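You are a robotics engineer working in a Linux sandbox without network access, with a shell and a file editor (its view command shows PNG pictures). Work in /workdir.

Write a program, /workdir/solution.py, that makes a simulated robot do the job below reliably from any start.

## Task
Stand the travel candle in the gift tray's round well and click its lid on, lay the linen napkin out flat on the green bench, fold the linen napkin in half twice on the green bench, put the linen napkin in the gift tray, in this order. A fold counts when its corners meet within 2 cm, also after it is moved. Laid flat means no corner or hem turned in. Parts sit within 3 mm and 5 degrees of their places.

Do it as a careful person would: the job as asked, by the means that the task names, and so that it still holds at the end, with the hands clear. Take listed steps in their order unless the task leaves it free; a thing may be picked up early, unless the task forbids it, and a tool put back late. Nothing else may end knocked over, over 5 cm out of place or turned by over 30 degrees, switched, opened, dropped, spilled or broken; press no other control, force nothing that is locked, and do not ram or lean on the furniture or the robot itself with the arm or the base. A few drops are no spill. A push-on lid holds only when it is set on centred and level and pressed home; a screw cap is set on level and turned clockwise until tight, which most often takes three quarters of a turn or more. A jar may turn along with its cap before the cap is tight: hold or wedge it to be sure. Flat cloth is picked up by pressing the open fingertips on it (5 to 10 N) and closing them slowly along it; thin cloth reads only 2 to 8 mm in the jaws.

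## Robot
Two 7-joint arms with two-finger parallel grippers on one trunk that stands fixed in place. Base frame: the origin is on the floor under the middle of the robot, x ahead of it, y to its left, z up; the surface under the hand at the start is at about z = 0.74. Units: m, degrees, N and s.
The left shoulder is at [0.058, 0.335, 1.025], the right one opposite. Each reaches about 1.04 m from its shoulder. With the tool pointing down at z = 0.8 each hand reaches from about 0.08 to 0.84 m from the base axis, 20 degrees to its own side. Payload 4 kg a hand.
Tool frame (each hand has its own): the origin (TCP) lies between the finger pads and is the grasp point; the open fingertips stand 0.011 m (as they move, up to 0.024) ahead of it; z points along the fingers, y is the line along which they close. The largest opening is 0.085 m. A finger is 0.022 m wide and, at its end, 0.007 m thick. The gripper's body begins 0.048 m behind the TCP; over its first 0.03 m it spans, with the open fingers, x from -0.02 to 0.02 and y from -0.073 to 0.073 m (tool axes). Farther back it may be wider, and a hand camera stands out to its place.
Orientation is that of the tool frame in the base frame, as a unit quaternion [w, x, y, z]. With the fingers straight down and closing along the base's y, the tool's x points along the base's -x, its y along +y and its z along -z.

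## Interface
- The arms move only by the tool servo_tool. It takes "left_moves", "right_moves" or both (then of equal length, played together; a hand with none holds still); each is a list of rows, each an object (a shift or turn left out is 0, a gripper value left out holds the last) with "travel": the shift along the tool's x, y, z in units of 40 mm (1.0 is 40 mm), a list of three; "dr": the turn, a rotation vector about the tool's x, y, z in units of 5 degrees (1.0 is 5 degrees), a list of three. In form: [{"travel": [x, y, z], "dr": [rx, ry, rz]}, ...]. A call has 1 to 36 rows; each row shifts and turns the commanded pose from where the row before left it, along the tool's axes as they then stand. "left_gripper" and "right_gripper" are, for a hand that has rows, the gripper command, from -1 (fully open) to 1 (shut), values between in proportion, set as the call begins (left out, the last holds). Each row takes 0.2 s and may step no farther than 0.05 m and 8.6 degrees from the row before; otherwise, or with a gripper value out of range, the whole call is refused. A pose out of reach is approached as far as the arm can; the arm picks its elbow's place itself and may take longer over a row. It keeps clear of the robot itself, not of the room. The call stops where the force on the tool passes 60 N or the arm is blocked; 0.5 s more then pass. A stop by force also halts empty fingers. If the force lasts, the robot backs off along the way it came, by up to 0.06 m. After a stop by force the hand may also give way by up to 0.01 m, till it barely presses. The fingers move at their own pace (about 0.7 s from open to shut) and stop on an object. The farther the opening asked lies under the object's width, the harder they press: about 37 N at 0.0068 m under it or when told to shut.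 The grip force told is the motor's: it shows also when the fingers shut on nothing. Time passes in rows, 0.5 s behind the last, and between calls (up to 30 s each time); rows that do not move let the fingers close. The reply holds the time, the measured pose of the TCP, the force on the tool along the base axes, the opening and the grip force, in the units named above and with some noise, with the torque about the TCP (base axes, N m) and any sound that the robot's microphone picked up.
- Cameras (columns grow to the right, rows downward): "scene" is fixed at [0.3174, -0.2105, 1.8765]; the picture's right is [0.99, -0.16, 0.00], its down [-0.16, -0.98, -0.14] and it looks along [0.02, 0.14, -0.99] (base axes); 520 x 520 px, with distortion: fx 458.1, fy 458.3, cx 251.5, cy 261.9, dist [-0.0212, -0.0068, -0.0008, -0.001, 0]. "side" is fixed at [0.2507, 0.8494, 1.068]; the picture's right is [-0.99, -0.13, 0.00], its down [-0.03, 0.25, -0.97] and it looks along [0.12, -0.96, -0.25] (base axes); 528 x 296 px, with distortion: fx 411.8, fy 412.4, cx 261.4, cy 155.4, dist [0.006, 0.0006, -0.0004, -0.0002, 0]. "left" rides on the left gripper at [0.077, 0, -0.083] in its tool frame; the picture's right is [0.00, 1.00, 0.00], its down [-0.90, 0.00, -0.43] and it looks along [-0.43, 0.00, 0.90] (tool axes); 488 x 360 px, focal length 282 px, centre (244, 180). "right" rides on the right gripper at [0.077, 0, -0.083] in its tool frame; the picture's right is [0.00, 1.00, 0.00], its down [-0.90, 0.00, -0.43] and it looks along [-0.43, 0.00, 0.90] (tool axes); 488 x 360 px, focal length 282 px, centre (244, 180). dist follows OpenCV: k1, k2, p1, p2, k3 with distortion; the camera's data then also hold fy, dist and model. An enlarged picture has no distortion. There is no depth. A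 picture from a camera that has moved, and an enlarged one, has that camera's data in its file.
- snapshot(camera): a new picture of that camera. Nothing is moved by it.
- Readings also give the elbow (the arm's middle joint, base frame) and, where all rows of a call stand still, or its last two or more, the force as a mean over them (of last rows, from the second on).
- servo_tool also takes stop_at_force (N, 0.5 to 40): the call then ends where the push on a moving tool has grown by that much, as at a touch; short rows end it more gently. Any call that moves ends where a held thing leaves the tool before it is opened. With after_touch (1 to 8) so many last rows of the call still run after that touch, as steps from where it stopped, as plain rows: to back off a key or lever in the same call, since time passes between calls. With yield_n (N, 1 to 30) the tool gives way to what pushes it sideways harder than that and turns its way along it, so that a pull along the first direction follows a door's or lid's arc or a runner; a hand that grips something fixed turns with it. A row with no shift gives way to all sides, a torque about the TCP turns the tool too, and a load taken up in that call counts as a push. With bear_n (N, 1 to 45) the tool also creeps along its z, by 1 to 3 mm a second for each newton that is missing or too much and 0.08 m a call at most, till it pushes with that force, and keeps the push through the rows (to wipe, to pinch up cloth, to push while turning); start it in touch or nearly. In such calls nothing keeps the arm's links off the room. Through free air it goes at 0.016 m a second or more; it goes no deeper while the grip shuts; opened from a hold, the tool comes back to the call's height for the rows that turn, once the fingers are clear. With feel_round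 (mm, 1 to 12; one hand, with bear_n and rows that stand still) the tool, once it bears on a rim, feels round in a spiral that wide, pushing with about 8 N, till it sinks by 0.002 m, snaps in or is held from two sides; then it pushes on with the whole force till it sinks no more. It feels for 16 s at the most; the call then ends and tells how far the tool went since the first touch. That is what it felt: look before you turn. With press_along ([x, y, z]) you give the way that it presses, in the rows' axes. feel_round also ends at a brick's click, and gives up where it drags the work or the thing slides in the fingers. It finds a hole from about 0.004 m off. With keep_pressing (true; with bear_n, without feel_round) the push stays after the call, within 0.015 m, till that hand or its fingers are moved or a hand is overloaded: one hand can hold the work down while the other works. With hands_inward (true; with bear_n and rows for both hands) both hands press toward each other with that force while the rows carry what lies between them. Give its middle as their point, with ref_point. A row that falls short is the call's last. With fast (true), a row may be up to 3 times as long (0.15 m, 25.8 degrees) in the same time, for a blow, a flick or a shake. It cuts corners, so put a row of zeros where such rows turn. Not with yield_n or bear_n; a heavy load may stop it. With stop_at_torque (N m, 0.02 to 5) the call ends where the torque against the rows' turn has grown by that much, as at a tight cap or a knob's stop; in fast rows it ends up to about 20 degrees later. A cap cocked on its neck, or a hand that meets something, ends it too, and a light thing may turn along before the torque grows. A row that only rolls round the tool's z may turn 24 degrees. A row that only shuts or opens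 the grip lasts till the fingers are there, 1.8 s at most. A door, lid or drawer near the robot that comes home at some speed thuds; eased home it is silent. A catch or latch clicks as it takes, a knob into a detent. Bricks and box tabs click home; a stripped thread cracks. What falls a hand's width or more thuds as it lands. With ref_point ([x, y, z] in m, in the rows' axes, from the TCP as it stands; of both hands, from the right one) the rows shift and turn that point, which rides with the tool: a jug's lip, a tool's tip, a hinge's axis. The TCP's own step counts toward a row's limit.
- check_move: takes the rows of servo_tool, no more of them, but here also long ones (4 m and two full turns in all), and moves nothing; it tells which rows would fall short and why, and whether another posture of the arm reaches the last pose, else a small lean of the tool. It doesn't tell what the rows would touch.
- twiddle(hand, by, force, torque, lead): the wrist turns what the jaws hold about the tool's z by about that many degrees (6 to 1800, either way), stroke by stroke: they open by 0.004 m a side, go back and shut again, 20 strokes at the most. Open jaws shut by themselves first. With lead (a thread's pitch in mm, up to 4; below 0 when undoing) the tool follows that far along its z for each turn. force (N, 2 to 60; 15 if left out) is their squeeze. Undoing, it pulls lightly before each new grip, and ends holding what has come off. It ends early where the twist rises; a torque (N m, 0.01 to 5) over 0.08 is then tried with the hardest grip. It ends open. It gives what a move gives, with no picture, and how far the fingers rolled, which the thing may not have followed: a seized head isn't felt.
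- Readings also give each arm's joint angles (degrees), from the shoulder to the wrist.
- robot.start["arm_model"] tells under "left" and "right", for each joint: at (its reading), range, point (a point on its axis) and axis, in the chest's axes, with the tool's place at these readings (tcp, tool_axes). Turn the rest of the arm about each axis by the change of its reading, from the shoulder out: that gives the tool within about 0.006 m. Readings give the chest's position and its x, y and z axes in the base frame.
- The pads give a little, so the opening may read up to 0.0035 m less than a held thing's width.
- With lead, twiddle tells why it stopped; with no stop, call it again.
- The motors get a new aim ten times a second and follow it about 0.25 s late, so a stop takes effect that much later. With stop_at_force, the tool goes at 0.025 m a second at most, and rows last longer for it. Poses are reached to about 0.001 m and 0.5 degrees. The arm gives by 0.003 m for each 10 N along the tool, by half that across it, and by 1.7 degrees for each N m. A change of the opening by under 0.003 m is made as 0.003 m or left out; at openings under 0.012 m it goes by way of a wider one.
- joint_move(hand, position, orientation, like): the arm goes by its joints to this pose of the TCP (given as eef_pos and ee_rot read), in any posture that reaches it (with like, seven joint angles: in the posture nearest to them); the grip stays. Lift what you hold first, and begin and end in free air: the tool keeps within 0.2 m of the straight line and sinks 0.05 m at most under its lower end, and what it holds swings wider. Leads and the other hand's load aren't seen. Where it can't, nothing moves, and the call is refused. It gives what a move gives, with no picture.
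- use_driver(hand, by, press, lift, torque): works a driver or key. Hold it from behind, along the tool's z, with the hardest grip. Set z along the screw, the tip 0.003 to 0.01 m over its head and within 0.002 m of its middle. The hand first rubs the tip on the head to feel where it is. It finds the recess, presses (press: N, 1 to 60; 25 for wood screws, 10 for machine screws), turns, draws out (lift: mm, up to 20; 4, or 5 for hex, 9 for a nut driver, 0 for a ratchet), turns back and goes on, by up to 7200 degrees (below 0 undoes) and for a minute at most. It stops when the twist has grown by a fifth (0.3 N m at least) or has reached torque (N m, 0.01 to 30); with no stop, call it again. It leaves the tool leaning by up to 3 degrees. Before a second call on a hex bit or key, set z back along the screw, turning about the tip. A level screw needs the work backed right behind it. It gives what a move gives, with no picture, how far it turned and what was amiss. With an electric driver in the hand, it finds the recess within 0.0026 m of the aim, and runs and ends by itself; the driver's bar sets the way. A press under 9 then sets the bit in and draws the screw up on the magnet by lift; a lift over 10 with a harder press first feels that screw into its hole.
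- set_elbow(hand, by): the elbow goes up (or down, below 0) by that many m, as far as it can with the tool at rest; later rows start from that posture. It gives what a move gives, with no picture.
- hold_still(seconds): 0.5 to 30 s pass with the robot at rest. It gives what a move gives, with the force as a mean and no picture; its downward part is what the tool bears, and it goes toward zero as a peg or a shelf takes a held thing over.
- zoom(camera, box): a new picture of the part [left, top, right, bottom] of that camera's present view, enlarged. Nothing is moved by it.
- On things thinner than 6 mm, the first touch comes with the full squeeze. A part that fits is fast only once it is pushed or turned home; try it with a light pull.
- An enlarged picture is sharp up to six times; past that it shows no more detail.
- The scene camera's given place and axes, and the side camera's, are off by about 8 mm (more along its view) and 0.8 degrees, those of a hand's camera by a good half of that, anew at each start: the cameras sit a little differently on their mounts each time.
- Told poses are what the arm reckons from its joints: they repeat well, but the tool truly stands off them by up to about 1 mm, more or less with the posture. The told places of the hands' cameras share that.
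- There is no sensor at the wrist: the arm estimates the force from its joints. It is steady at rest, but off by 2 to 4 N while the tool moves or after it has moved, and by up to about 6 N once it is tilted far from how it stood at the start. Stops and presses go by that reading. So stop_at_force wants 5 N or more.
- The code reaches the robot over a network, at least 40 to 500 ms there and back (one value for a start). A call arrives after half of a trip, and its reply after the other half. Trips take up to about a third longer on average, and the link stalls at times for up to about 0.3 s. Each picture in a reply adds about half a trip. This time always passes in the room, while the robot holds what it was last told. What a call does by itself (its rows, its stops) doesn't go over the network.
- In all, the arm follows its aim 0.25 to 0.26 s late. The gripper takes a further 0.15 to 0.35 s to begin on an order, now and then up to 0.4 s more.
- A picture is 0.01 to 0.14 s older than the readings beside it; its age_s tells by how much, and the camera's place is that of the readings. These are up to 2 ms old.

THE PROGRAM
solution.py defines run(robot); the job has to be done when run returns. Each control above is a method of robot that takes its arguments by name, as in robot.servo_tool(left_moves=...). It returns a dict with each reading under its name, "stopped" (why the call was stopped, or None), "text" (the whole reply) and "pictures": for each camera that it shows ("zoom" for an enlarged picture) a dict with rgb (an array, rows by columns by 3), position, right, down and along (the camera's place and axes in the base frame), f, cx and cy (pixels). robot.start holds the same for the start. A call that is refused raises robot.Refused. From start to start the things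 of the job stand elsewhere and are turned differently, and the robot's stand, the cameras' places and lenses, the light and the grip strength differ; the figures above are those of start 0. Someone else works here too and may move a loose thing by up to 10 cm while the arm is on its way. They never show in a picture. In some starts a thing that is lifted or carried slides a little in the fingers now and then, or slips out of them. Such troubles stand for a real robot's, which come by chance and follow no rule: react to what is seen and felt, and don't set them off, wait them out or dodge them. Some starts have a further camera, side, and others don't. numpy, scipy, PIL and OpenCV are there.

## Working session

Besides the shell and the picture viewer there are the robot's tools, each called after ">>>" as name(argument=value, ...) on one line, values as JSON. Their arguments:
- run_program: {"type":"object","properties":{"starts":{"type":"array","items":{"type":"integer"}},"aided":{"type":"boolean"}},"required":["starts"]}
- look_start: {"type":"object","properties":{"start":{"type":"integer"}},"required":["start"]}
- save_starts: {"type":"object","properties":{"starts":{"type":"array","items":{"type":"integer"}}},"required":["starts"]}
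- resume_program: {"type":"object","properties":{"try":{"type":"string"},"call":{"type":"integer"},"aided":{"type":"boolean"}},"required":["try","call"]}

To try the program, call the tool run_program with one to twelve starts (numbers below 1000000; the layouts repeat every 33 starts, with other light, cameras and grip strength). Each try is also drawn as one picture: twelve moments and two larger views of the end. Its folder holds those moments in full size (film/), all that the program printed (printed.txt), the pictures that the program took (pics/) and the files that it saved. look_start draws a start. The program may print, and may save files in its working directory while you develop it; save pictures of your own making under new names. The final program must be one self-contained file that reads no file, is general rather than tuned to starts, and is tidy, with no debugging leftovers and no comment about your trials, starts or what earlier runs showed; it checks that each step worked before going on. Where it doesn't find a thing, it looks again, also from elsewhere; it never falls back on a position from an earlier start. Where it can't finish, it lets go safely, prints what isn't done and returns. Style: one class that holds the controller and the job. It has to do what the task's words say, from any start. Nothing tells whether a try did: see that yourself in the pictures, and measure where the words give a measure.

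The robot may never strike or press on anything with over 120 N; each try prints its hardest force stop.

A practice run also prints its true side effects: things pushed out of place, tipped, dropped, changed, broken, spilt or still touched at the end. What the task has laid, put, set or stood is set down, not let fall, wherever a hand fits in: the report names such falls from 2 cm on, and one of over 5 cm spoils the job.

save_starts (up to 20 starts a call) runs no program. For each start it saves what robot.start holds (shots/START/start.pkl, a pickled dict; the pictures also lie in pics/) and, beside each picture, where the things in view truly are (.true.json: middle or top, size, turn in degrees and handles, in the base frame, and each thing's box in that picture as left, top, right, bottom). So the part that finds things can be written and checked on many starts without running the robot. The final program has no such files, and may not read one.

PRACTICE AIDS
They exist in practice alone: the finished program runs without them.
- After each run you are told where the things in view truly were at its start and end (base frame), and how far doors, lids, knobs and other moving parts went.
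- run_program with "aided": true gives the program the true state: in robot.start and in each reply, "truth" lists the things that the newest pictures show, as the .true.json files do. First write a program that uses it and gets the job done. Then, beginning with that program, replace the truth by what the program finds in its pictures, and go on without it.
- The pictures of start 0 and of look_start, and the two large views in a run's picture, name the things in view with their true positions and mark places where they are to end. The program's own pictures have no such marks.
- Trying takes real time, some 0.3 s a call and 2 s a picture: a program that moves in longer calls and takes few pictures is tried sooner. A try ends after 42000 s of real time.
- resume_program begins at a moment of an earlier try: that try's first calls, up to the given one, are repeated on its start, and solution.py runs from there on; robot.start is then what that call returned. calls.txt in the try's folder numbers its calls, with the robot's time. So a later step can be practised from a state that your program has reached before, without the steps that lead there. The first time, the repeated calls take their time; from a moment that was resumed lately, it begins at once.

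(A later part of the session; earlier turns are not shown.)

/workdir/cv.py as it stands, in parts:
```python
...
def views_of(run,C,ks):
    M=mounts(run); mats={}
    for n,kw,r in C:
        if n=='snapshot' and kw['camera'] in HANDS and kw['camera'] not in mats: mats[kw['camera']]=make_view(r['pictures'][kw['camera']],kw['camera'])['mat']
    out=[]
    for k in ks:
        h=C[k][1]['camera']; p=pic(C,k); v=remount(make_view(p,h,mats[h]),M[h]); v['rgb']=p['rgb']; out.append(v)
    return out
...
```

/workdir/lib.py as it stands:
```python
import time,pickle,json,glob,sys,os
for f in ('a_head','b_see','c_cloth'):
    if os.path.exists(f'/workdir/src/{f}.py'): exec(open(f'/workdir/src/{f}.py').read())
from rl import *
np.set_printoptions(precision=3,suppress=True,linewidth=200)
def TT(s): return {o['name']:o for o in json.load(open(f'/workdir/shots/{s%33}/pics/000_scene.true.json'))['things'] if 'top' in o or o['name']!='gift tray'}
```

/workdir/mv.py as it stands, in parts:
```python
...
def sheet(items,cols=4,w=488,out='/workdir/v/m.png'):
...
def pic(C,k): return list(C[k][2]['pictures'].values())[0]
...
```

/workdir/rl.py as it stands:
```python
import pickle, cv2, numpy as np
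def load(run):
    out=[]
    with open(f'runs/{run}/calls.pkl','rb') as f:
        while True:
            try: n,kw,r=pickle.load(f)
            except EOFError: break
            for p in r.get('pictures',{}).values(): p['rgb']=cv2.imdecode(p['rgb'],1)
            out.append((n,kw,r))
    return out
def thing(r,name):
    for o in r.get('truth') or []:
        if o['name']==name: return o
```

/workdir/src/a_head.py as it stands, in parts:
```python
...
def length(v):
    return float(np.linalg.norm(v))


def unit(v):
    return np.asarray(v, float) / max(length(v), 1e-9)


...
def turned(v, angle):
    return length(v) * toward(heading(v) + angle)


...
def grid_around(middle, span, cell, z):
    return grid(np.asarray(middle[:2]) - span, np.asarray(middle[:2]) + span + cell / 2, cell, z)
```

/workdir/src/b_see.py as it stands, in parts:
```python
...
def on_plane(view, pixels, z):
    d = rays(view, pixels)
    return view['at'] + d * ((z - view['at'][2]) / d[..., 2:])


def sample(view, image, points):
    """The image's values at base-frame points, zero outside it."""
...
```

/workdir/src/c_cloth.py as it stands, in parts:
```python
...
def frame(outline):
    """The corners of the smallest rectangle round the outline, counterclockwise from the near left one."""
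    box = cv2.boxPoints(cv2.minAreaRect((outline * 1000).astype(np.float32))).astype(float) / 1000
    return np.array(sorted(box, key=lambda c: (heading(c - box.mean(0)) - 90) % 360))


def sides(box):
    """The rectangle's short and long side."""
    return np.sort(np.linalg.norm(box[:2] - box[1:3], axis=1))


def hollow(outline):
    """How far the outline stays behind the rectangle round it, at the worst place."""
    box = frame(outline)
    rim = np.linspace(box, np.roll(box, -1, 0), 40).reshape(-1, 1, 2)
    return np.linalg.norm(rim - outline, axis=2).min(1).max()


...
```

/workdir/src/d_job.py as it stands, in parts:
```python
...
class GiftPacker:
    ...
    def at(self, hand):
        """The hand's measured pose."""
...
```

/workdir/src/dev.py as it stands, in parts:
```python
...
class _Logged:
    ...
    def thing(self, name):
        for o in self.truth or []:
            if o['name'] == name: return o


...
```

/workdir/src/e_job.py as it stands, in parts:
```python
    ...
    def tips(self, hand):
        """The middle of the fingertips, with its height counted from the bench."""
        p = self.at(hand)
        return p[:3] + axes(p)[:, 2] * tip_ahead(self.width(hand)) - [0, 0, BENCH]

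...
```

```bash
cd /workdir; python an31.py 025 lifted hanging z16 | cut -c1-150 | grep -v '^$' | head -170
```

```text
958 349 t 759 STATE [173, 340] h8 a0.056 0.5 top13 [14, 4]
958 379 STATE    gap 258 x   15  -68  -34   88  y -122   73  131  -83  z  0  4  0  0 [177, 296] h75 a0.035 0.32 top42
958 667 t 1549 STATE [174, 339] h12 a0.056 0.5 top11 [0, 4]
958 695 STATE    gap 213 x   18  -39  -22   42  y  -72  108   53  -88  z  0  0  0  5 [169, 279] h60 a0.038 0.35 top30
960 192 t 485 STATE [172, 341] h8 a0.056 0.5 top10 [13, 9]
960 222 STATE    gap 117 x   22  -41  -20   39  y  -62   37   43  -17  z  0  0  6 -1 [207, 207] h52 a0.032 0.3 top36
960 568 t 1548 STATE [173, 339] h8 a0.056 0.51 top12 [5, 2]
    W lifted 3.2 3.2
960 589 lifted   gap 212 x   17   23  -18  -20  y   92  108  -99 -100  z  3  0  0  1 
960 592 hanging  len  111  142  114  113  y   -7   -2  -18  -27  x  -29  -16  -23   -3
960 596 z16      gap  75 x   -8  -28   16   20  y   21   30  -24  -28  z  3  0  6  0 
960 603 STATE    gap  76 x   -7  -27   14   18  y   23   32  -25  -30  z  3  0  7  0 [187, 213] h40 a0.031 0.29 top22
962 191 t 380 STATE [173, 340] h11 a0.055 0.5 top12 [6, 5]
    W lifted 2.0 3.6
962 207 lifted   gap 229 x    9   17  -10  -15  y  102  117 -109 -110  z  0  0  0  1 
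962 210 hanging  len  116  158  110  109  y  -12    3  -22  -27  x  -15  -14   35   38
962 214 z16      gap  81 x   -8  -38   23   23  y    9   32  -18  -23  z  0  0  1  0 
962 223 STATE    gap  82 x   -5  -36   20   20  y   14   34  -22  -27  z  0  0  1  0 [191, 198] h50 a0.031 0.29 top29
962 343 t 723 STATE [174, 339] h10 a0.056 0.51 top9 [8, 3]
    W lifted 2.8 3.6
962 362 lifted   gap 237 x    6    7   -5   -8  y  113  119 -118 -115  z  6  0  0  0 
962 365 hanging  len  119  140  141  129  y   13  -19  -24  -28  x  -63  -31   -4    4
962 369 z16      gap  23 x   -2   -8   -2   13  y    6    2    0   -8  z  9  0  0  1 
962 376 STATE    gap  23 x   -3   -8   -2   13  y    6    2    0   -8  z  8  1  1  1 [174, 179] h14 a0.029 0.27 top21
962 759 t 1690 STATE [174, 342] h9 a0.056 0.51 top12 [7, 10]
    W lifted 2.4 3.2
962 778 lifted   gap 200 x    1    3    0   -5  y   94  102  -97  -98  z  0  0  0  3 
962 781 hanging  len  110  117  123  104  y   -5  -30  -22  -48  x  -23  -19   -1    9
962 785 z16      gap  28 x   -1   -7   -7   15  y    4   -0    7  -10  z  2  0  0  0 
962 794 STATE    gap  27 x   -1   -7   -7   15  y    3    0    6   -9  z  2  0  0  0 [171, 173] h13 a0.028 0.25 top21
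964 559 t 1339 STATE [175, 341] h7 a0.056 0.51 top11 [5, 7]
964 589 STATE    gap 174 x    8  -61  -21   73  y  -84   69   58  -42  z  3  7  0 18 [183, 220] h49 a0.031 0.29 top41
964 779 t 1861 STATE [173, 337] h10 a0.055 0.5 top16 [15, 1]
    W lifted 2.5 3.1
964 798 lifted   gap 213 x  -14   -8   11   11  y  104  105 -107 -103  z  5  0  0  1 
964 801 hanging  len   94  118  137  127  y  -32  -20  -17  -20  x  -33    2    2   14
964 805 z16      gap  42 x   12    5  -15   -2  y  -12  -12   16    7  z 17  0  2  3 
964 812 STATE    gap  41 x   12    5  -14   -2  y  -12  -12   16    7  z 18  0  2  2 [174, 187] h23 a0.029 0.27 top24
965 240 t 564 STATE [171, 335] h7 a0.055 0.51 top9 [1, 2]
    W lifted 3.2 3.2
965 259 lifted   gap 206 x   -4   -4    5    3  y  100  104 -102 -102  z  1  0  0  0 
965 262 hanging  len  109  114  119  108  y  -27  -45  -40  -49  x  -19  -34  -18  -18
965 266 z16      gap  17 x    1   -5   -5   10  y    1   -1    4   -5  z  2  1  0  0 
965 273 STATE    gap  17 x    0   -5   -5   10  y    1   -1    4   -5  z  4  2  0  0 [172, 172] h12 a0.028 0.26 top17
965 448 t 1073 STATE [171, 337] h7 a0.055 0.51 top6 [5, 5]
    W lifted 3.5 3.2
965 467 lifted   gap 206 x    2    4   -4   -2  y   98  103 -103  -99  z  0  0  0  1 
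965 470 hanging  len  100  113  118  106  y  -39  -43  -38  -41  x  -43  -45  -32  -25
965 474 z16      gap  18 x    1   -6   -7   12  y   -2   -1    2    1  z  2  0  0  0 
965 483 STATE    gap  19 x    0   -6   -7   12  y   -1   -1    1    1  z  2  0  0  0 [166, 173] h8 a0.028 0.26 top17
965 711 t 1728 STATE [171, 337] h7 a0.056 0.52 top8 [4, 6]
    W lifted 3.2 3.2
965 730 lifted   gap 214 x   -3   -2    4    2  y  104  108 -104 -106  z  3  0  0  1 
965 733 hanging  len  120  126  122  120  y  -31  -44  -43  -44  x  -16  -10   -9    1
965 737 z16      gap  13 x    3   -5   -3    6  y   -1    2    3   -4  z  8  4  3  0 
965 744 STATE    gap  12 x    3   -5   -3    6  y    1    1    2   -3  z  8  4  3  0 [170, 172] h12 a0.028 0.26 top17
967 253 t 568 STATE [173, 342] h9 a0.057 0.51 top8 [5, 7]
    W lifted 2.8 3.1
967 270 lifted   gap 202 x   -1   -1    1    1  y  100  100 -102  -99  z  7  0  0  1 
967 273 hanging  len   99  115  116  102  y  -16  -35  -43  -32  x  -58  -12   10   41
967 277 z16      gap  18 x   -1   -4   -6   12  y    2    1    0   -4  z  9  2  1  0 
967 284 STATE    gap  20 x   -1   -5   -7   12  y    2    1    0   -4  z  8  3  2  0 [173, 174] h11 a0.028 0.26 top19
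967 481 t 1099 STATE [173, 343] h8 a0.057 0.51 top22 [26, 8]
    W lifted 2.8 3.6
967 500 lifted   gap 205 x   -5    0   -1    5  y  100   97 -105  -92  z  1  0  0 22 
967 503 hanging  len  113  122  122  107  y  -51  -44  -52  -42  x  -16  -11   -3   19
967 507 z16      gap  17 x   -5   -4   -2   10  y    2    6   -2   -5  z  2  0  1  0 
967 516 STATE    gap  17 x   -5   -4   -2   10  y    3    6   -2   -5  z  3  0  1  0 [172, 178] h13 a0.029 0.26 top16
969 234 t 526 STATE [173, 339] h10 a0.056 0.5 top15 [10, 4]
    W lifted 2.8 3.2
969 251 lifted   gap 204 x    3    5   -3   -5  y   97  103  -98 -101  z  5  0  0  0 
969 254 hanging  len   94  108  107  102  y  -43  -40  -37  -36  x  -25   -4   -5   21
969 258 z16      gap  25 x   -5  -10    3   11  y    6    2    3  -11  z  9  0  5  0 
969 267 STATE    gap  25 x   -5   -8    1   12  y    7    1    3  -10  z 10  0  6  0 [171, 177] h12 a0.028 0.26 top20
969 434 t 994 STATE [174, 339] h13 a0.054 0.5 top29 [12, 12]
    W lifted 3.2 3.2
969 453 lifted   gap 202 x    0    7   -9    2  y   91  103  -94  -99  z  7  4  2  2 
969 456 hanging  len   87  113  102  100  y  -30  -19  -31  -22  x  -58  -49  -30   20
969 460 z16      gap  70 x   -5  -26   11   19  y    5   34  -21  -19  z 18  5  0  0 
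969 467 STATE    gap  70 x   -7  -26   13   21  y    6   33  -20  -19  z 18  5  0  0 [179, 182] h34 a0.029 0.26 top26
969 662 t 1525 STATE [172, 342] h9 a0.056 0.5 top12 [5, 9]
    W lifted 2.8 3.2
969 681 lifted   gap 207 x    3    1   -1   -3  y  100  104 -103 -102  z  1  0  0  5 
969 684 hanging  len  101  118  121  113  y  -22  -16  -23  -30  x  -39  -44  -39  -20
969 688 z16      gap  31 x   -4   -3   -3    9  y    4  -10  -11   18  z  2  8  2  2 
969 697 STATE    gap  32 x   -6   -2   -2    9  y    3  -10  -12   18  z  2  9  2  0 [169, 173] h12 a0.027 0.25 top19
970 178 t 414 STATE [175, 342] h10 a0.056 0.51 top8 [9, 3]
970 209 STATE    gap  76 x  -20  -16  -14   51  y  -14   -6   10   12  z  2  0  0  0 [109, 199] h45 a0.015 0.15 top43
973 218 t 437 STATE [173, 337] h9 a0.056 0.5 top10 [3, 2]
973 246 STATE    gap 109 x  -27  -27  -13   68  y   18   15    3  -36  z  0  0  0  3 [194, 198] h45 a0.029 0.27 top41
973 722 t 1671 STATE [173, 339] h8 a0.056 0.51 top11 [3, 5]
    W lifted 3.3 3.0
973 739 lifted   gap 206 x    1    2    1   -3  y  100  103 -103 -101  z  0  0  0  0 
973 742 hanging  len  119  125  118  111  y   10  -21  -37  -34  x  -21    8   20   34
973 746 z16      gap  26 x   -8   -4    4    8  y   14   -3   -7   -6  z  1  1  0  0 
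973 755 STATE    gap  26 x   -9   -3    4    9  y   14   -2   -7   -6  z  1  1  1  0 [171, 174] h14 a0.027 0.25 top22
983 192 t 452 STATE [172, 346] h9 a0.056 0.5 top6 [8, 7]
    W lifted 2.3 2.9
983 209 lifted   gap 204 x  -11   -8   10    9  y   99  101 -102  -99  z  0  0  0  1 
983 212 hanging  len   99  121  118  115  y  -29  -20  -33   -1  x  -55   -9   17   32
983 216 z16      gap  33 x   -4   -6    0    9  y   -5   -2  -12   20  z  0  0  0  0 
983 225 STATE    gap  35 x    1   -7   -1    7  y   -8   -4  -11   23  z  1  1  0  0 [166, 177] h21 a0.027 0.25 top17
983 703 t 1750 STATE [172, 342] h5 a0.057 0.53 top8 [4, 7]
    W lifted 2.3 2.9
983 720 lifted   gap 203 x   13   13  -10  -17  y   94  102 -100  -97  z  1  0  0  0 
983 723 hanging  len  103  114  122  103  y    5  -17   -9  -32  x  -45  -48  -22  -19
983 727 z16      gap  57 x    0   -7   -9   15  y  -14  -27   16   25  z  2  0  9  8 
983 734 STATE    gap  58 x   -1  -10   -7   17  y  -13  -26   16   24  z  1  0  8  7 [164, 176] h10 a0.027 0.25 top22
985 269 t 597 STATE [175, 339] h12 a0.056 0.5 top10 [5, 3]
    W lifted 2.1 2.7
985 286 lifted   gap 225 x    2    4    2   -8  y   94  114 -111  -98  z  1  0  1  1 
985 289 hanging  len   99  132  133  105  y  -18  -28  -31  -44  x  -27  -19   -4   13
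985 293 z16      gap  38 x   13  -13  -16   17  y    0    2    8  -10  z  2  0  0  0 
985 302 STATE    gap  43 x   11  -16  -17   22  y    0    0    9   -9  z  1  0  0  0 [170, 183] h18 a0.029 0.26 top28
985 600 t 1345 STATE [173, 337] h9 a0.056 0.5 top8 [2, 5]
    W lifted 3.6 3.2
985 619 lifted   gap 203 x   -6   -2    5    2  y  101  101 -102 -101  z  1  0  0  0 
985 622 hanging  len  106  113  112  106  y  -34  -45  -44  -12  x  -42  -13    4   13
985 626 z16      gap  35 x   -8   -8   -5   21  y   -7   -5   -2   13  z  7  0  0  1 
985 633 STATE    gap  35 x   -8   -8   -5   21  y   -7   -5   -2   13  z  7  0  0  1 [170, 173] h7 a0.028 0.26 top17
988 336 t 847 STATE [173, 341] h8 a0.056 0.51 top7 [5, 2]
    W lifted 3.2 2.9
988 355 lifted   gap 203 x   -2    1    1    0  y  100  102 -102 -100  z  0  0  0  0 
988 358 hanging  len  111  115  113  115  y  -15  -14  -32  -23  x  -43  -37  -24   -2
988 362 z16      gap  36 x   -9  -13   11   11  y   -4   11  -16   10  z  0  0  1  0 
988 369 STATE    gap  36 x   -9  -12   11   12  y   -5   11  -17   10  z  0  0  1 -1 [169, 174] h15 a0.027 0.25 top26
988 548 t 1417 STATE [173, 342] h8 a0.057 0.52 top9 [9, 7]
    W lifted 2.5 2.9
988 565 lifted   gap 195 x  -21  -16   20   16  y   96   91  -95  -93  z  1  0  2  4 
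988 568 hanging  len   98  101  114  111  y  -41  -30  -20  -14  x  -32  -30  -12    9
988 572 z16      gap  20 x   -8   -3   -1   11  y   -4   -1   10   -6  z  1  2  0  0 
988 581 STATE    gap  14 x   -5   -2   -2    8  y   -5   -2    7    1  z  1  0  0  0 [172, 173] h13 a0.028 0.26 top18
```

```bash
cd /workdir; for f in runs/025_* ; do echo "$f $(grep -o 'VARIANT [0-9.]*' $f/log.txt)"; awk '/^    FOLD2/{s=1; printf "   F2: "} s&&/^    (W |EMPTY|LOST)/{sub(/^ +/,""); printf "%s | ", $0} s&&/^    STATE/{sub(/^ +/,""); print; s=0}' $f/log.txt; done; echo; for f in runs/024_* ; do echo "$f $(grep -o 'VARIANT [0-9.]*' $f/log.txt)"; awk '/^    FOLD2/{s=1; printf "   F2 %s: ", $2} s&&/^    (W [0-9]|EMPTY|LOST)/{sub(/^ +/,""); printf "%s | ", $0} s&&/^    RESULT/{sub(/.*after/,""); printf "%s | ", $0} s&&/^    STATE/{sub(/^ +STATE/,""); print; s=0}' $f/log.txt; done | sed 's/ a0\.[0-9]*//; s/  */ /g'
```

```text
runs/025_start958 VARIANT 0.458
   F2: W 1.9/16 | W 1.9/25 | STATE [177, 296] h75 a0.035 0.32 top42 [67, 83]
   F2: W 1.9/25 | W 2.4/18 | STATE [169, 279] h60 a0.038 0.35 top30 [59, 29, 131]
runs/025_start960 VARIANT 0.308
   F2: W 3.2/21 | W 12.8/13 | STATE [207, 207] h52 a0.032 0.3 top36 [23, 113, 84, 117, 97, 48]
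   F2: W 3.2/21 | W 3.2/21 | W lifted 3.2 3.2 | STATE [187, 213] h40 a0.031 0.29 top22 [22, 76, 70, 58, 52, 9]
runs/025_start962 VARIANT 0.358
   F2: W 2.0/38 | W 3.6/14 | W lifted 2.0 3.6 | STATE [191, 198] h50 a0.031 0.29 top29 [5, 82, 48, 78, 44, 36]
   F2: W 2.8/35 | W 6.4/32 | W lifted 2.8 3.6 | STATE [174, 179] h14 a0.029 0.27 top21 [6, 23, 9, 17, 9, 22]
   F2: W 2.4/38 | W 3.2/38 | W lifted 2.4 3.2 | STATE [171, 173] h13 a0.028 0.25 top21 [27, 24, 20, 6, 7, 7]
runs/025_start964 VARIANT 0.408
   F2: W 1.5/31 | W 1.9/39 | STATE [183, 220] h49 a0.031 0.29 top41 [138, 79, 42, 145]
   F2: W 2.5/42 | W 3.1/41 | W lifted 2.5 3.1 | STATE [174, 187] h23 a0.029 0.27 top24 [19, 41, 29, 34, 20, 15]
runs/025_start965 VARIANT 0.258
   F2: W 3.2/16 | W 3.2/19 | W lifted 3.2 3.2 | STATE [172, 172] h12 a0.028 0.26 top17 [12, 16, 17, 6, 7, 5]
   F2: W 3.2/13 | W 3.2/19 | W lifted 3.5 3.2 | STATE [166, 173] h8 a0.028 0.26 top17 [12, 18, 19, 6, 8, 2]
   F2: W 3.2/20 | W 3.2/20 | W lifted 3.2 3.2 | STATE [170, 172] h12 a0.028 0.26 top17 [11, 12, 9, 2, 8, 9]
runs/025_start967 VARIANT 0.358
   F2: W 2.8/27 | W 3.1/23 | W lifted 2.8 3.1 | STATE [173, 174] h11 a0.028 0.26 top19 [2, 9, 20, 6, 18, 16]
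   F2: W 2.8/28 | W 9.5/23 | W lifted 2.8 3.6 | STATE [172, 178] h13 a0.029 0.26 top16 [11, 6, 8, 16, 17, 4]
runs/025_start969 VARIANT 0.208
   F2: W 2.8/30 | W 3.2/30 | W lifted 2.8 3.2 | STATE [171, 177] h12 a0.028 0.26 top20 [12, 22, 11, 25, 8, 17]
   F2: W 3.2/25 | W 3.2/30 | W lifted 3.2 3.2 | STATE [179, 182] h34 a0.029 0.26 top26 [8, 37, 66, 42, 70, 35]
   F2: W 2.8/24 | W 3.2/30 | W lifted 2.8 3.2 | STATE [169, 173] h12 a0.027 0.25 top19 [7, 31, 15, 32, 16, 21]
runs/025_start970 VARIANT 0.258
   F2: W 6.4/9 | W 13.4/19 | LOST | STATE [109, 199] h45 a0.015 0.15 top43 [16, 25, 65, 9, 69, 76]
runs/025_start973 VARIANT 0.406
   F2: W 1.9/41 | W 1.9/22 | STATE [194, 198] h45 a0.029 0.27 top41 [3, 108, 18, 109, 21, 90]
   F2: W 3.3/19 | W 3.0/32 | W lifted 3.3 3.0 | STATE [171, 174] h14 a0.027 0.25 top22 [16, 13, 9, 26, 24, 5]
runs/025_start983 VARIANT 0.306
   F2: W 3.2/16 | W 2.9/34 | W lifted 2.3 2.9 | STATE [166, 177] h21 a0.027 0.25 top17 [32, 4, 9, 35, 30, 9]
   F2: W 5.2/8 | W 2.9/45 | W lifted 2.3 2.9 | STATE [164, 176] h10 a0.027 0.25 top22 [26, 58, 42, 43, 30, 16]
runs/025_start985 VARIANT 0.458
   F2: W 2.7/22 | W 2.7/22 | W lifted 2.1 2.7 | STATE [170, 183] h18 a0.029 0.26 top28 [43, 39, 14, 9, 29, 27]
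   F2: W 3.2/15 | W 3.2/20 | W lifted 3.6 3.2 | STATE [170, 173] h7 a0.028 0.26 top17 [4, 9, 30, 7, 34, 35]
runs/025_start988 VARIANT 0.208
   F2: W 3.6/11 | W 2.9/37 | W lifted 3.2 2.9 | STATE [169, 174] h15 a0.027 0.25 top26 [26, 23, 16, 27, 24, 36]
   F2: W 2.5/41 | W 2.9/41 | W lifted 2.5 2.9 | STATE [172, 173] h13 a0.028 0.26 top18 [12, 12, 9, 14, 10, 4]

runs/024_start929 VARIANT 0.358
runs/024_start930 VARIANT 0.308
 F2 A: W 2.4/35 | W 3.2/26 | 110 119 114 111 | x -12 -16 -20 -26 | [173, 175] h11 0.26 top16 [4, 25, 11, 27, 11, 24]
runs/024_start935 VARIANT 0.308
 F2 D: W 3.6/14 | W 4.8/14 | 136 138 139 135 | x -6 -8 -6 -6 | [177, 334] h12 0.49 top15 [1, 2]
 F2 E: W 3.2/21 | W 3.6/20 | 116 118 120 118 | x -24 -25 -19 -18 | [186, 331] h32 0.47 top22 [2, 2]
runs/024_start938 VARIANT 0.406
 F2 C: W 3.3/22 | W 3.3/22 | 98 100 106 99 | x -28 -23 -17 -15 | [169, 225] h52 0.25 top16 [84, 4, 8, 84, 82, 4]
runs/024_start939 VARIANT 0.258
 F2 D: W 3.7/11 | W 2.2/25 | 123 132 132 105 | x 18 24 -15 -41 | [181, 333] h25 0.48 top22 [4, 34]
 F2 E: W 1.9/38 | W 3.0/30 | 113 117 130 114 | x -28 -25 9 -17 | [180, 332] h27 0.47 top27 [4, 30]
 F2 A: W 3.3/15 | W 3.0/36 | 120 124 122 92 | x -25 -23 6 -25 | [175, 325] h27 0.48 top21 [7, 43]
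 F2 C: W 3.7/12 | W 3.3/10 | 115 129 58 29 | x -0 4 -21 -39 | [184, 284] h26 0.41 top38 [7, 32]
runs/024_start940 VARIANT 0.41
 F2 D: W 2.4/39 | W 1.5/28 | 137 150 151 140 | x -4 5 -4 -15 | [173, 333] h12 0.48 top30 [13, 20]
 F2 E: W 2.8/30 | W 2.4/25 | 135 150 145 110 | x -3 10 -5 -32 | [172, 341] h16 0.49 top17 [12, 29]
 F2 A: W 2.4/40 | W 10.4/39 | 134 136 148 114 | x 1 4 12 -30 | [182, 345] h21 0.51 top17 [15, 41]
 F2 C: W 2.4/39 | W 3.2/32 | 112 109 95 70 | x -1 2 -17 -40 | [180, 316] h21 0.46 top29 [11, 34]
 F2 D: W 2.0/40 | W 2.0/40 | 138 145 144 137 | x -18 -2 -10 -19 | [187, 342] h29 0.48 top27 [13, 9]
runs/024_start941 VARIANT 0.408
runs/024_start946 VARIANT 0.356
 F2 E: W 4.8/9 | W 2.9/44 | 118 119 119 109 | x -26 -22 -29 -27 | [179, 495] h115 0.48 top19 [13, 2]
runs/024_start948 VARIANT 0.358
 F2 A: W 2.3/21 | W 3.2/12 | 114 119 117 115 | x -14 -11 10 8 | [184, 325] h29 0.46 top31 [4, 1]
 F2 C: W 2.8/25 | W 3.7/36 | 104 110 119 113 | x -5 -3 -11 -11 | [182, 258] h38 0.34 top45 [1, 4]
 F2 D: W 2.1/35 | W 2.1/36 | 111 155 140 134 | x -5 13 -2 -11 | [173, 345] h19 0.49 top23 [19, 15]
 F2 E: W 12.4/29 | W 11.3/36 | 108 149 140 109 | x -25 8 -7 -48 | [181, 341] h21 0.5 top20 [39, 36]
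 F2 A: W 6.9/9 | W 3.2/24 | 87 113 95 80 | x -30 -1 -8 -41 | [184, 339] h34 0.49 top23 [34, 32]
runs/024_start951 VARIANT 0.308
runs/024_start954 VARIANT 0.356
 F2 E: W 2.0/34 | W 2.3/28 | 110 132 133 110 | x -16 -12 -16 -29 | [173, 339] h11 0.52 top17 [14, 15]
 F2 A: W 2.0/34 | W 2.0/34 | 112 144 143 95 | x -4 8 6 -37 | [186, 338] h20 0.5 top22 [44, 6]
 F2 C: W 2.6/34 | W 2.6/34 | 100 102 102 97 | x -28 -24 4 4 | [168, 201] h32 0.27 top30 [34, 35, 19, 2, 37, 38]
runs/024_start956 VARIANT 0.258
 F2 A: W 3.2/15 | W 3.2/23 | 117 131 124 117 | x -12 -8 -4 -15 | [173, 329] h12 0.48 top17 [6, 10]
 F2 C: W 3.2/19 | W 3.2/22 | 75 79 78 75 | x -27 -30 -20 -29 | [172, 274] h26 0.38 top38 [9, 13]
 F2 D: W 2.8/22 | W 4.8/23 | 136 134 130 126 | x -4 -9 -15 -16 | [176, 336] h16 0.49 top14 [9, 1]
 F2 E: W 3.6/16 | W 2.8/22 | 113 115 109 102 | x -24 -25 -28 -29 | [181, 327] h16 0.48 top20 [12, 1]
 F2 A: W 2.8/23 | W 3.6/23 | 115 119 120 118 | x 8 2 -11 -11 | [191, 293] h28 0.41 top33 [11, 2]
 F2 C: W 2.8/23 | W 3.2/23 | 100 102 101 100 | x -24 -23 -19 -24 | [175, 176] h11 0.26 top18 [6, 25, 5, 18, 11, 29]
```

```bash
cd /workdir; cat cv.py | head -40; cat > an33.py <<'E'
import re,glob,ast,sys,numpy as np
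from cv import *
from fake import G
J=G['GiftPacker']
for f in sorted(glob.glob(f'runs/{sys.argv[1]}*/log.txt')):
    C=None; c=None; st=0
    for l in open(f):
        m=re.search(r'nap (\[\[.*\]\]) open ([\d.]+)',l)
        if m: c=np.array(ast.literal_eval(m[1]))
        if l.startswith('#'): n=int(l.split()[0][1:])
        if l.startswith('    FOLD2'): st=1; c0=c.copy(); ns=[]
        if st and 'bear_n' in l: ns.append(n)
        if st and l.startswith('    W '):
            st=0
            C=C or load(f.split('/')[1])
            o=np.argsort(c0[:,1]); R,L=c0[o[:2],:2].mean(0),c0[o[2:],:2].mean(0)
            out=turned(unit(L-R),-90); hem=(L+R)/2
            s=''
            for k in ns[:2]:
                j=J.__new__(J); j.now=C[k][2]; p=j.at('left'); t=j.tips('left'); A=G['axes'](p)
                e=sorted([t+sg*0.011*A[:,0] for sg in (1,-1)],key=lambda q:q[:2]@out)
                s+=' | lean %4.0f %4.0f'%(p[4:]@out,p[4:]@turned(out,90))+' edges '+' '.join('%4.0f/%4.1f'%((q[:2]-hem)@out*1e3,q[2]*1e3) for q in e)+' y%3.0f'%((t[:2]-hem)@turned(out,90)*1e3)+' F'+str(np.round(j.now['left_wrist_force']).astype(int))
            print(f[14:17],'x%.2f y%.2f'%tuple(p[:2]),l.strip().ljust(9),s)
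E
python an33.py 025
```

```text
from lib import *
from mv import sheet,pic,mark
import ast
def mounts(run):
    t=open(f'/workdir/runs/{run}/log.txt').read()
    a=t.index('mount '); b=t.index('front',a)
    return eval(t[a+6:b],{'array':np.array})
def views_of(run,C,ks):
    M=mounts(run); mats={}
    for n,kw,r in C:
        if n=='snapshot' and kw['camera'] in HANDS and kw['camera'] not in mats: mats[kw['camera']]=make_view(r['pictures'][kw['camera']],kw['camera'])['mat']
    out=[]
    for k in ks:
        h=C[k][1]['camera']; p=pic(C,k); v=remount(make_view(p,h,mats[h]),M[h]); v['rgb']=p['rgb']; out.append(v)
    return out
def topview(views,mid,span=0.22,cell=0.001,z=0.742):
    pts=grid_around(mid,span,cell,z); acc=0;w=0
    for v in views:
        d=pts-v['at']; wt=sample(v,v['clear'],pts)*(-d[...,2]/np.linalg.norm(d,axis=-1))**120+1e-30*sample(v,np.ones(v['clear'].shape),pts)
        acc=acc+sample(v,v['rgb'],pts)*wt[...,None]; w=w+wt
    im=(acc/(w[...,None]+1e-40))[::-1,::-1]; im=np.clip(im*200/np.percentile(im,99),0,255).astype(np.uint8).copy()
    return im,lambda p:(int(round((mid[1]+span-p[1])/cell)),int(round((mid[0]+span-p[0])/cell)))
def feet(im,px,at,R,op,h,ok=True):
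    tip=at+R[:,2]*tip_ahead(op)
    for sg in (-1,1):
        c=tip+sg*R[:,1]*(op/2+0.0035)
        cv2.polylines(im,[np.array([px(c+a*0.011*R[:,0]+d*0.0035*R[:,1]) for a,d in ((1,1),(1,-1),(-1,-1),(-1,1))])],True,(255,0,0) if not ok else (255,255,0) if h=='left' else (0,255,0),2)
def napkin_of(run,C,ks,views,mid):
    pts=grid_around(mid,0.4,0.0015,0.742); free=np.ones(pts.shape[:2],bool)
    t=open(f'/workdir/runs/{run}/log.txt').read(); ls=[l for l in t.split('\n') if ' well ' in l and ' at ' in l]
    if ls:
        w=np.array(eval(ls[-1].split('well')[1])); free=(np.abs(pts[...,:2]-w-[0.111,0])-TRAY_SIZE/2).max(-1)>0.012
    return find_napkin(views,pts,free)
def draw(run,C,ks,span=0.22,cell=0.001,marks=True):
    views=views_of(run,C,ks); T=None
    for k in ks:
        T=thing(C[k][2],'linen napkin') or T
    mid=np.array(T['centre'][:2]) if T else np.mean([on_plane(v,v['centre'],0.74)[:2] for v in views],0)
    f=napkin_of(run,C,ks,views,mid)
    if f: mid=(f['outline'].min(0)+f['outline'].max(0))/2
958 x0.63 y0.02 W 1.9/16   | lean  -10    0 edges  128/ 5.0  150/ 1.3 y -4 F[0 1 8] | lean  -10    0 edges  128/ 4.3  150/ 0.7 y -4 F[-1  1  8]
958 x0.63 y0.02 W 1.9/25   | lean  -10   -0 edges  128/ 4.7  149/ 1.1 y  1 F[-3  1  8] | lean   -9   -0 edges  128/ 4.3  150/ 0.7 y -0 F[-2 -1  9]
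960 x0.56 y0.02 W 3.2/21   | lean  -12   -0 edges  128/ 5.9  149/ 1.5 y -1 F[0 1 7] | lean  -11   -0 edges  128/ 5.2  149/ 0.8 y -2 F[0 2 8]
960 x0.57 y0.02 W 3.2/21   | lean  -11   -0 edges  128/ 5.7  150/ 1.4 y  1 F[-1  2  8] | lean  -11    0 edges  128/ 5.4  150/ 1.1 y  2 F[ 0  3 10]
962 x0.56 y0.02 W 2.0/38   | lean  -12   -0 edges  122/ 6.0  144/ 1.5 y -0 F[-2  1  9] | lean  -11   -1 edges  123/ 5.1  144/ 0.7 y -1 F[-2  0  9]
962 x0.56 y0.02 W 2.8/35   | lean  -12   -0 edges  129/ 6.0  151/ 1.5 y  1 F[-2  0  8] | lean  -12   -0 edges  129/ 5.5  151/ 1.0 y  0 F[ 0 -2  9]
962 x0.56 y0.02 W 2.4/38   | lean  -11    0 edges  128/ 5.8  150/ 1.5 y -1 F[-2  1  9] | lean  -11   -0 edges  128/ 5.1  150/ 0.9 y -2 F[-1  0  8]
964 x0.58 y0.05 W 1.5/31   | lean  -12   -0 edges  128/ 5.8  149/ 1.4 y  1 F[0 1 8] | lean  -11   -0 edges  128/ 5.1  149/ 0.8 y -0 F[0 0 9]
964 x0.58 y0.05 W 2.5/42   | lean  -11    0 edges  123/ 6.3  144/ 2.0 y -1 F[-3  0  8] | lean  -11    0 edges  123/ 5.4  144/ 1.0 y -1 F[-1  1  8]
965 x0.56 y0.02 W 3.2/16   | lean  -12   -0 edges  128/ 7.8  150/ 3.3 y -1 F[0 0 7] | lean  -12   -0 edges  128/ 7.0  149/ 2.6 y -2 F[1 1 8]
965 x0.56 y0.02 W 3.2/13   | lean  -12   -0 edges  130/ 7.9  152/ 3.5 y -2 F[1 0 8] | lean  -11   -0 edges  130/ 7.2  151/ 2.8 y -3 F[2 1 5]
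965 x0.57 y0.02 W 3.2/20   | lean  -11   -0 edges  132/ 7.7  154/ 3.4 y -1 F[1 2 8] | lean  -11   -1 edges  132/ 6.8  153/ 2.4 y -3 F[ 0 -1  8]
967 x0.57 y0.02 W 2.8/27   | lean  -11   -0 edges  130/ 5.6  151/ 1.3 y -1 F[2 1 8] | lean  -12   -0 edges  130/ 5.3  152/ 0.8 y -1 F[1 2 8]
967 x0.57 y0.02 W 2.8/28   | lean  -11   -0 edges  127/ 5.5  148/ 1.2 y -5 F[0 1 8] | lean  -11   -0 edges  127/ 5.1  148/ 0.7 y -7 F[ 0 -1  9]
969 x0.56 y0.02 W 2.8/30   | lean  -12   -0 edges  127/ 4.6  149/ 0.1 y -1 F[1 1 8] | lean  -12   -0 edges  127/ 3.8  148/-0.6 y -2 F[1 0 9]
969 x0.56 y0.02 W 3.2/25   | lean  -12    1 edges  118/ 4.0  139/-0.4 y -1 F[0 2 8] | lean  -12    0 edges  118/ 3.5  140/-0.9 y -1 F[ 1 -1  8]
969 x0.57 y0.02 W 2.8/24   | lean  -12   -0 edges  127/ 4.4  149/-0.1 y  0 F[2 1 7] | lean  -11   -0 edges  127/ 3.8  149/-0.5 y -0 F[0 0 7]
970 x0.56 y0.02 W 6.4/9    | lean  -12   -0 edges  127/ 4.5  148/-0.1 y -2 F[0 0 8] | lean  -12   -0 edges  127/ 3.8  149/-0.7 y -3 F[ 0 -1  8]
973 x0.58 y0.02 W 1.9/41   | lean  -12   -0 edges  126/ 5.5  147/ 1.0 y  0 F[-1  2  9] | lean  -12   -0 edges  126/ 5.2  148/ 0.7 y -1 F[-2  0  9]
973 x0.58 y0.02 W 3.3/19   | lean  -12    0 edges  126/ 5.8  148/ 1.3 y  0 F[-2  2  9] | lean  -12   -0 edges  127/ 5.1  148/ 0.7 y -0 F[0 0 8]
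983 x0.56 y0.15 W 3.2/16   | lean  -12    0 edges  127/ 6.3  148/ 1.7 y  0 F[-2  0  9] | lean  -12    0 edges  127/ 5.9  149/ 1.5 y -0 F[-1  2  9]
983 x0.57 y0.15 W 5.2/8    | lean  -12   -0 edges  129/ 6.5  150/ 2.0 y  0 F[-2  2  9] | lean  -12    0 edges  130/ 5.9  151/ 1.5 y -1 F[0 0 8]
985 x0.63 y0.02 W 2.7/22   | lean  -10   -1 edges  127/ 5.3  148/ 1.4 y  1 F[0 1 7] | lean  -10   -1 edges  126/ 4.8  148/ 0.9 y -1 F[ 2 -1  8]
985 x0.63 y0.02 W 3.2/15   | lean  -10    0 edges  129/ 5.3  151/ 1.6 y -4 F[-1  1  8] | lean  -10   -0 edges  129/ 4.6  151/ 0.9 y -5 F[ 0 -1  9]
988 x0.57 y0.02 W 3.6/11   | lean  -12   -0 edges  130/ 5.5  151/ 1.1 y -0 F[-2  1  9] | lean  -12   -0 edges  129/ 5.3  151/ 0.8 y -1 F[-2  0  8]
988 x0.56 y0.02 W 2.5/41   | lean  -12   -0 edges  129/ 5.7  150/ 1.1 y -1 F[0 1 9] | lean  -12   -0 edges  129/ 5.0  150/ 0.6 y -3 F[-1  1  8]
```

```bash
cd /workdir; cat > an34.py <<'E'
import re,glob,ast,sys,numpy as np
from cv import *
from fake import G
items=[]; data=[]
for f in sorted(glob.glob(f'runs/{sys.argv[1]}*/log.txt')):
    run=f.split('/')[1]; C=None; snaps=[]; c=None
    for l in open(f):
        m=re.search(r'nap (\[\[.*\]\]) open ([\d.]+)',l)
        if m: c=np.array(ast.literal_eval(m[1]))
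        if l.startswith('#'):
            n=int(l.split()[0][1:])
            if ' snapshot' in l: snaps.append(n)
        if l.startswith('    TRAY'):
            C=C or load(run)
            k=snaps[-1]; at=pic(C,k)['position']
            e=[q for q in snaps[:-1] if C[q][1]['camera']=='right' and length(np.array(pic(C,q)['position'])-at)<0.003][-1]
            b,a=views_of(run,C,[e,k])
            T=thing(C[k][2],'gift tray')
            data.append((run,k,b,a,c,T,l))
pickle.dump(data,open(f'tray{sys.argv[1]}.pkl','wb'))
print(len(data)); print(data[0][5])
E
python an34.py 025
cat > an35.py <<'E'
import sys
from cv import *
from fake import G
items=[]
for run,k,b,a,c,T,l in sum((pickle.load(open(f'tray{r}.pkl','rb')) for r in sys.argv[1:]),[]):
    mid=on_plane(a,a['centre'],0.75)[:2]; mid=np.array(T['centre'][:2])+[0.033,0] if T else mid
    pts=grid_around(mid,0.16,0.001,0.75)
    o=G['find_newcomer'](b,a,pts)
    im=sample(a,a['rgb'],pts); im=np.clip(im*235/np.percentile(im,99),0,255).astype(np.uint8)
    px=lambda p:((p-pts[0,0,:2])*1000).round().astype(int)[...,::-1]
    for q in px(o)[::3]: im[q[1],q[0]]=(0,0,255)
    for q in px(c[:,:2]): cv2.circle(im,tuple(map(int,q)),2,(0,255,0),-1)
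    g=max(length(p-q) for p in c for q in c)*1e3
    items.append((f'{run[-3:]} g{g:.0f} {np.round(sides(frame(o))*1e3).astype(int)} h{hollow(o)*1e3:.0f}',im[::-1,::-1].copy()))
sheet(items,5,321)
E
python an35.py 025
```

```text
15
{'name': 'gift tray', 'top': [0.582, -0.335, 0.745], 'size': [0.21, 0.216], 'yaw': -90.0}Traceback (most recent call last):
  File "/workdir/an35.py", line 6, in <module>
    mid=on_plane(a,a['centre'],0.75)[:2]; mid=np.array(T['centre'][:2])+[0.033,0] if T else mid
                                                       ~^^^^^^^^^^
KeyError: 'centre'
```

View /workdir/v/m.png

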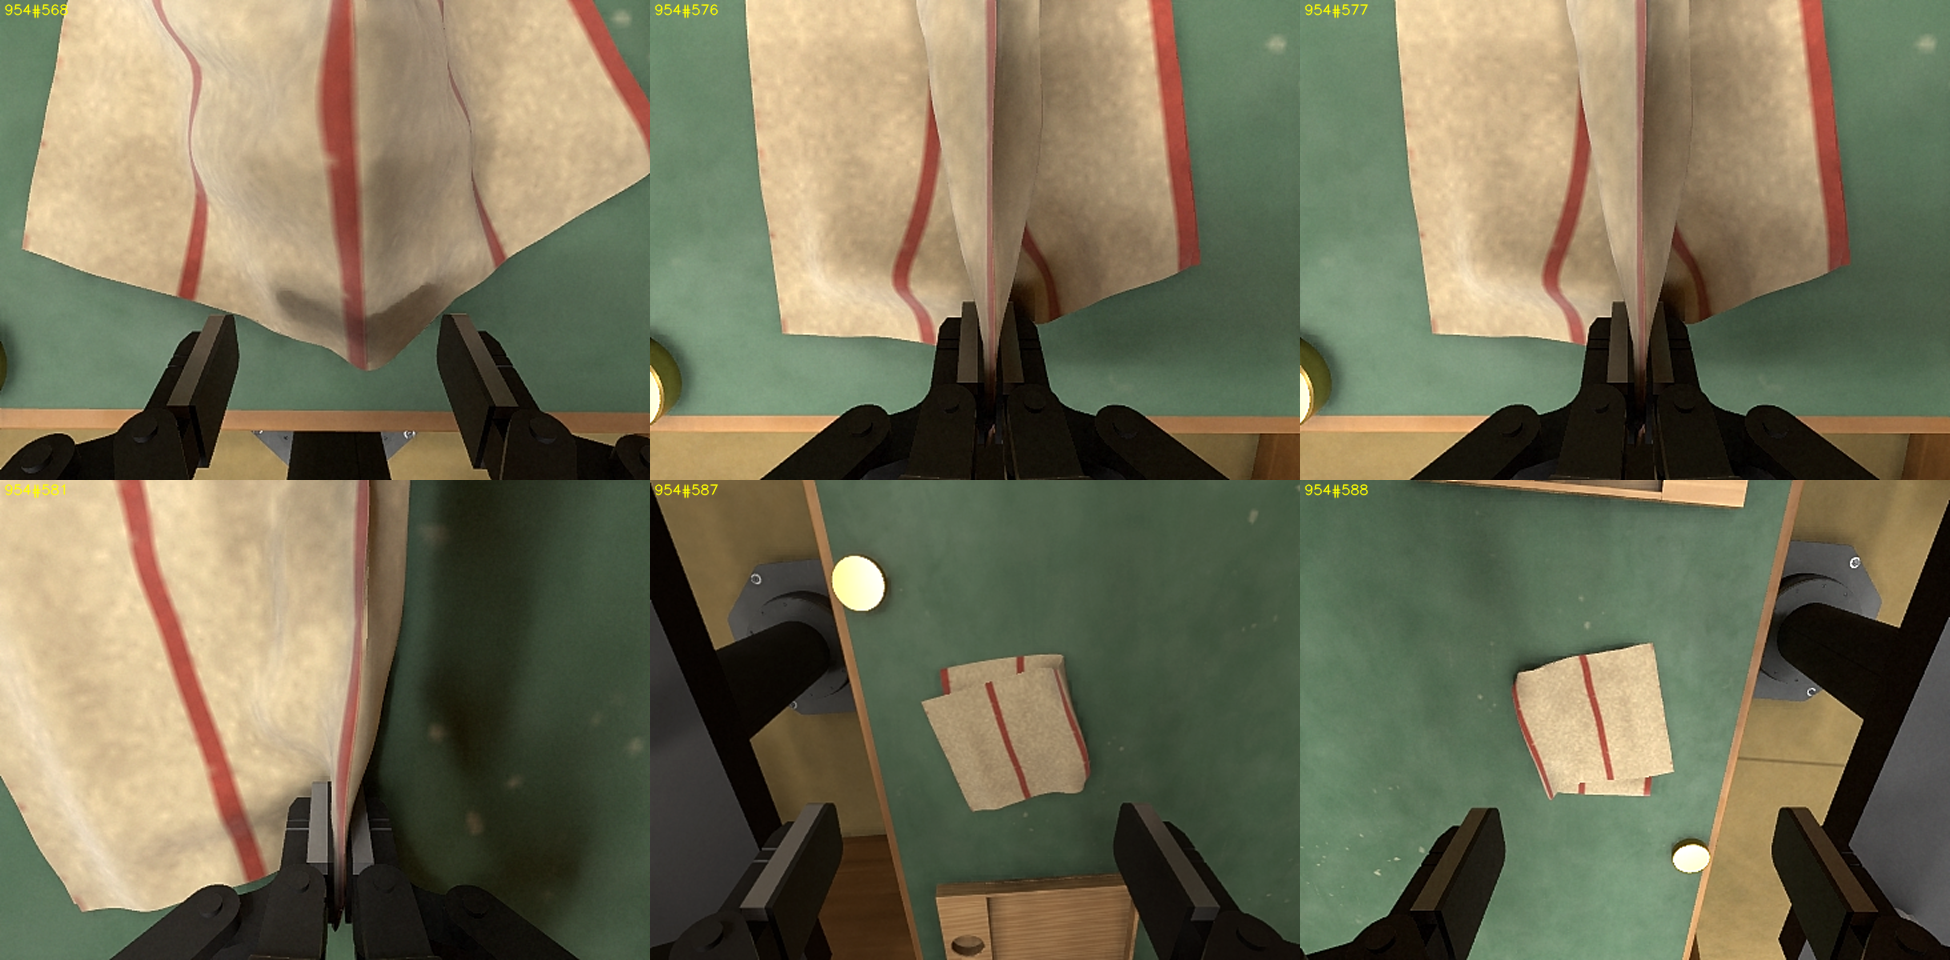

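```bash
cd /workdir; sed -i "s/mid=np.array(T\['centre'\]\[:2\])+\[0.033,0\] if T else mid/mid=np.array(T['top'][:2]) if T else mid/" an35.py; python an35.py 025
```

```text
(no output)
```

View /workdir/v/m.png

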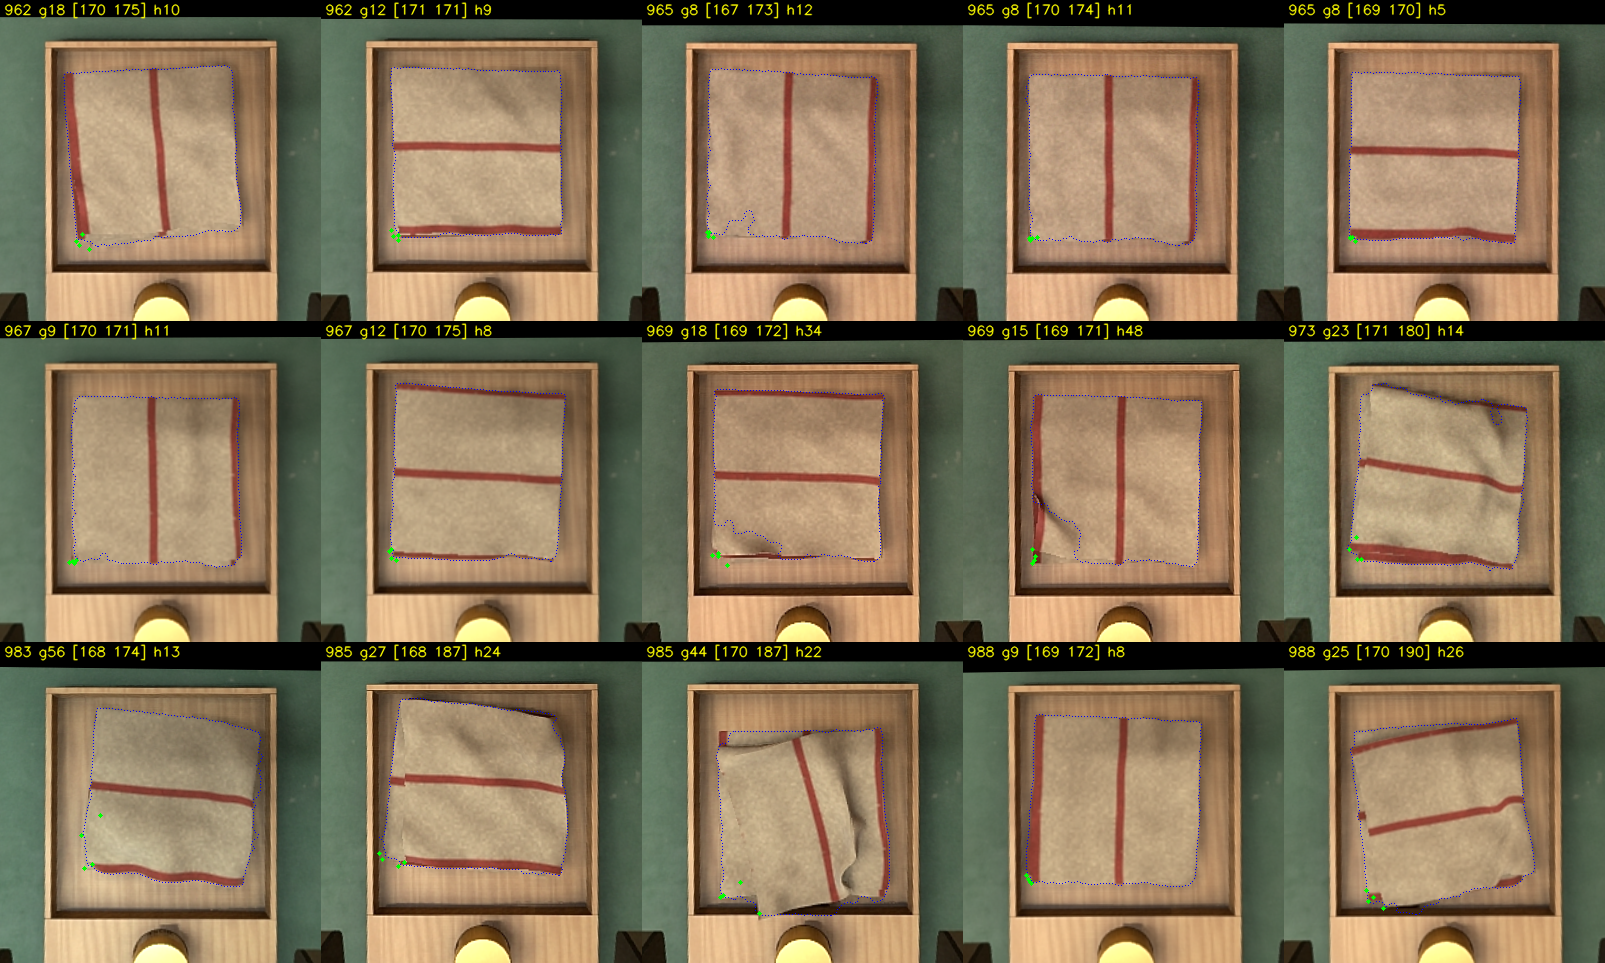

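```bash
cd /workdir; cp src/e_job.py old/e_job_025.py; cp src/x_log.py old/x_log_025.py; cp src/c_cloth.py old/c_cloth_025.py
cat > an36.py <<'E'
import sys
from cv import *
items=[]
for run,k,b,a,c,T,l in pickle.load(open('tray025.pkl','rb')):
    if run[-3:] not in ('965','969','973','983','967'): continue
    pts=grid_around(T['top'],0.16,0.001,0.75)
    d=[sample(a,a[q],pts)-sample(b,b[q],pts) for q in ('warm','blue')]+[sample(a,a['log'][...,1],pts)-sample(b,b['log'][...,1],pts)]
    for q,s in zip(d+[d[1]-d[0]],(600,600,300,400)):
        items.append((run[-3:],np.repeat(np.clip(128+q*s,0,255).astype(np.uint8)[::-1,::-1,None],3,2)))
sheet(items[:32],8,220)
E
python an36.py
```

```text
(no output)
```

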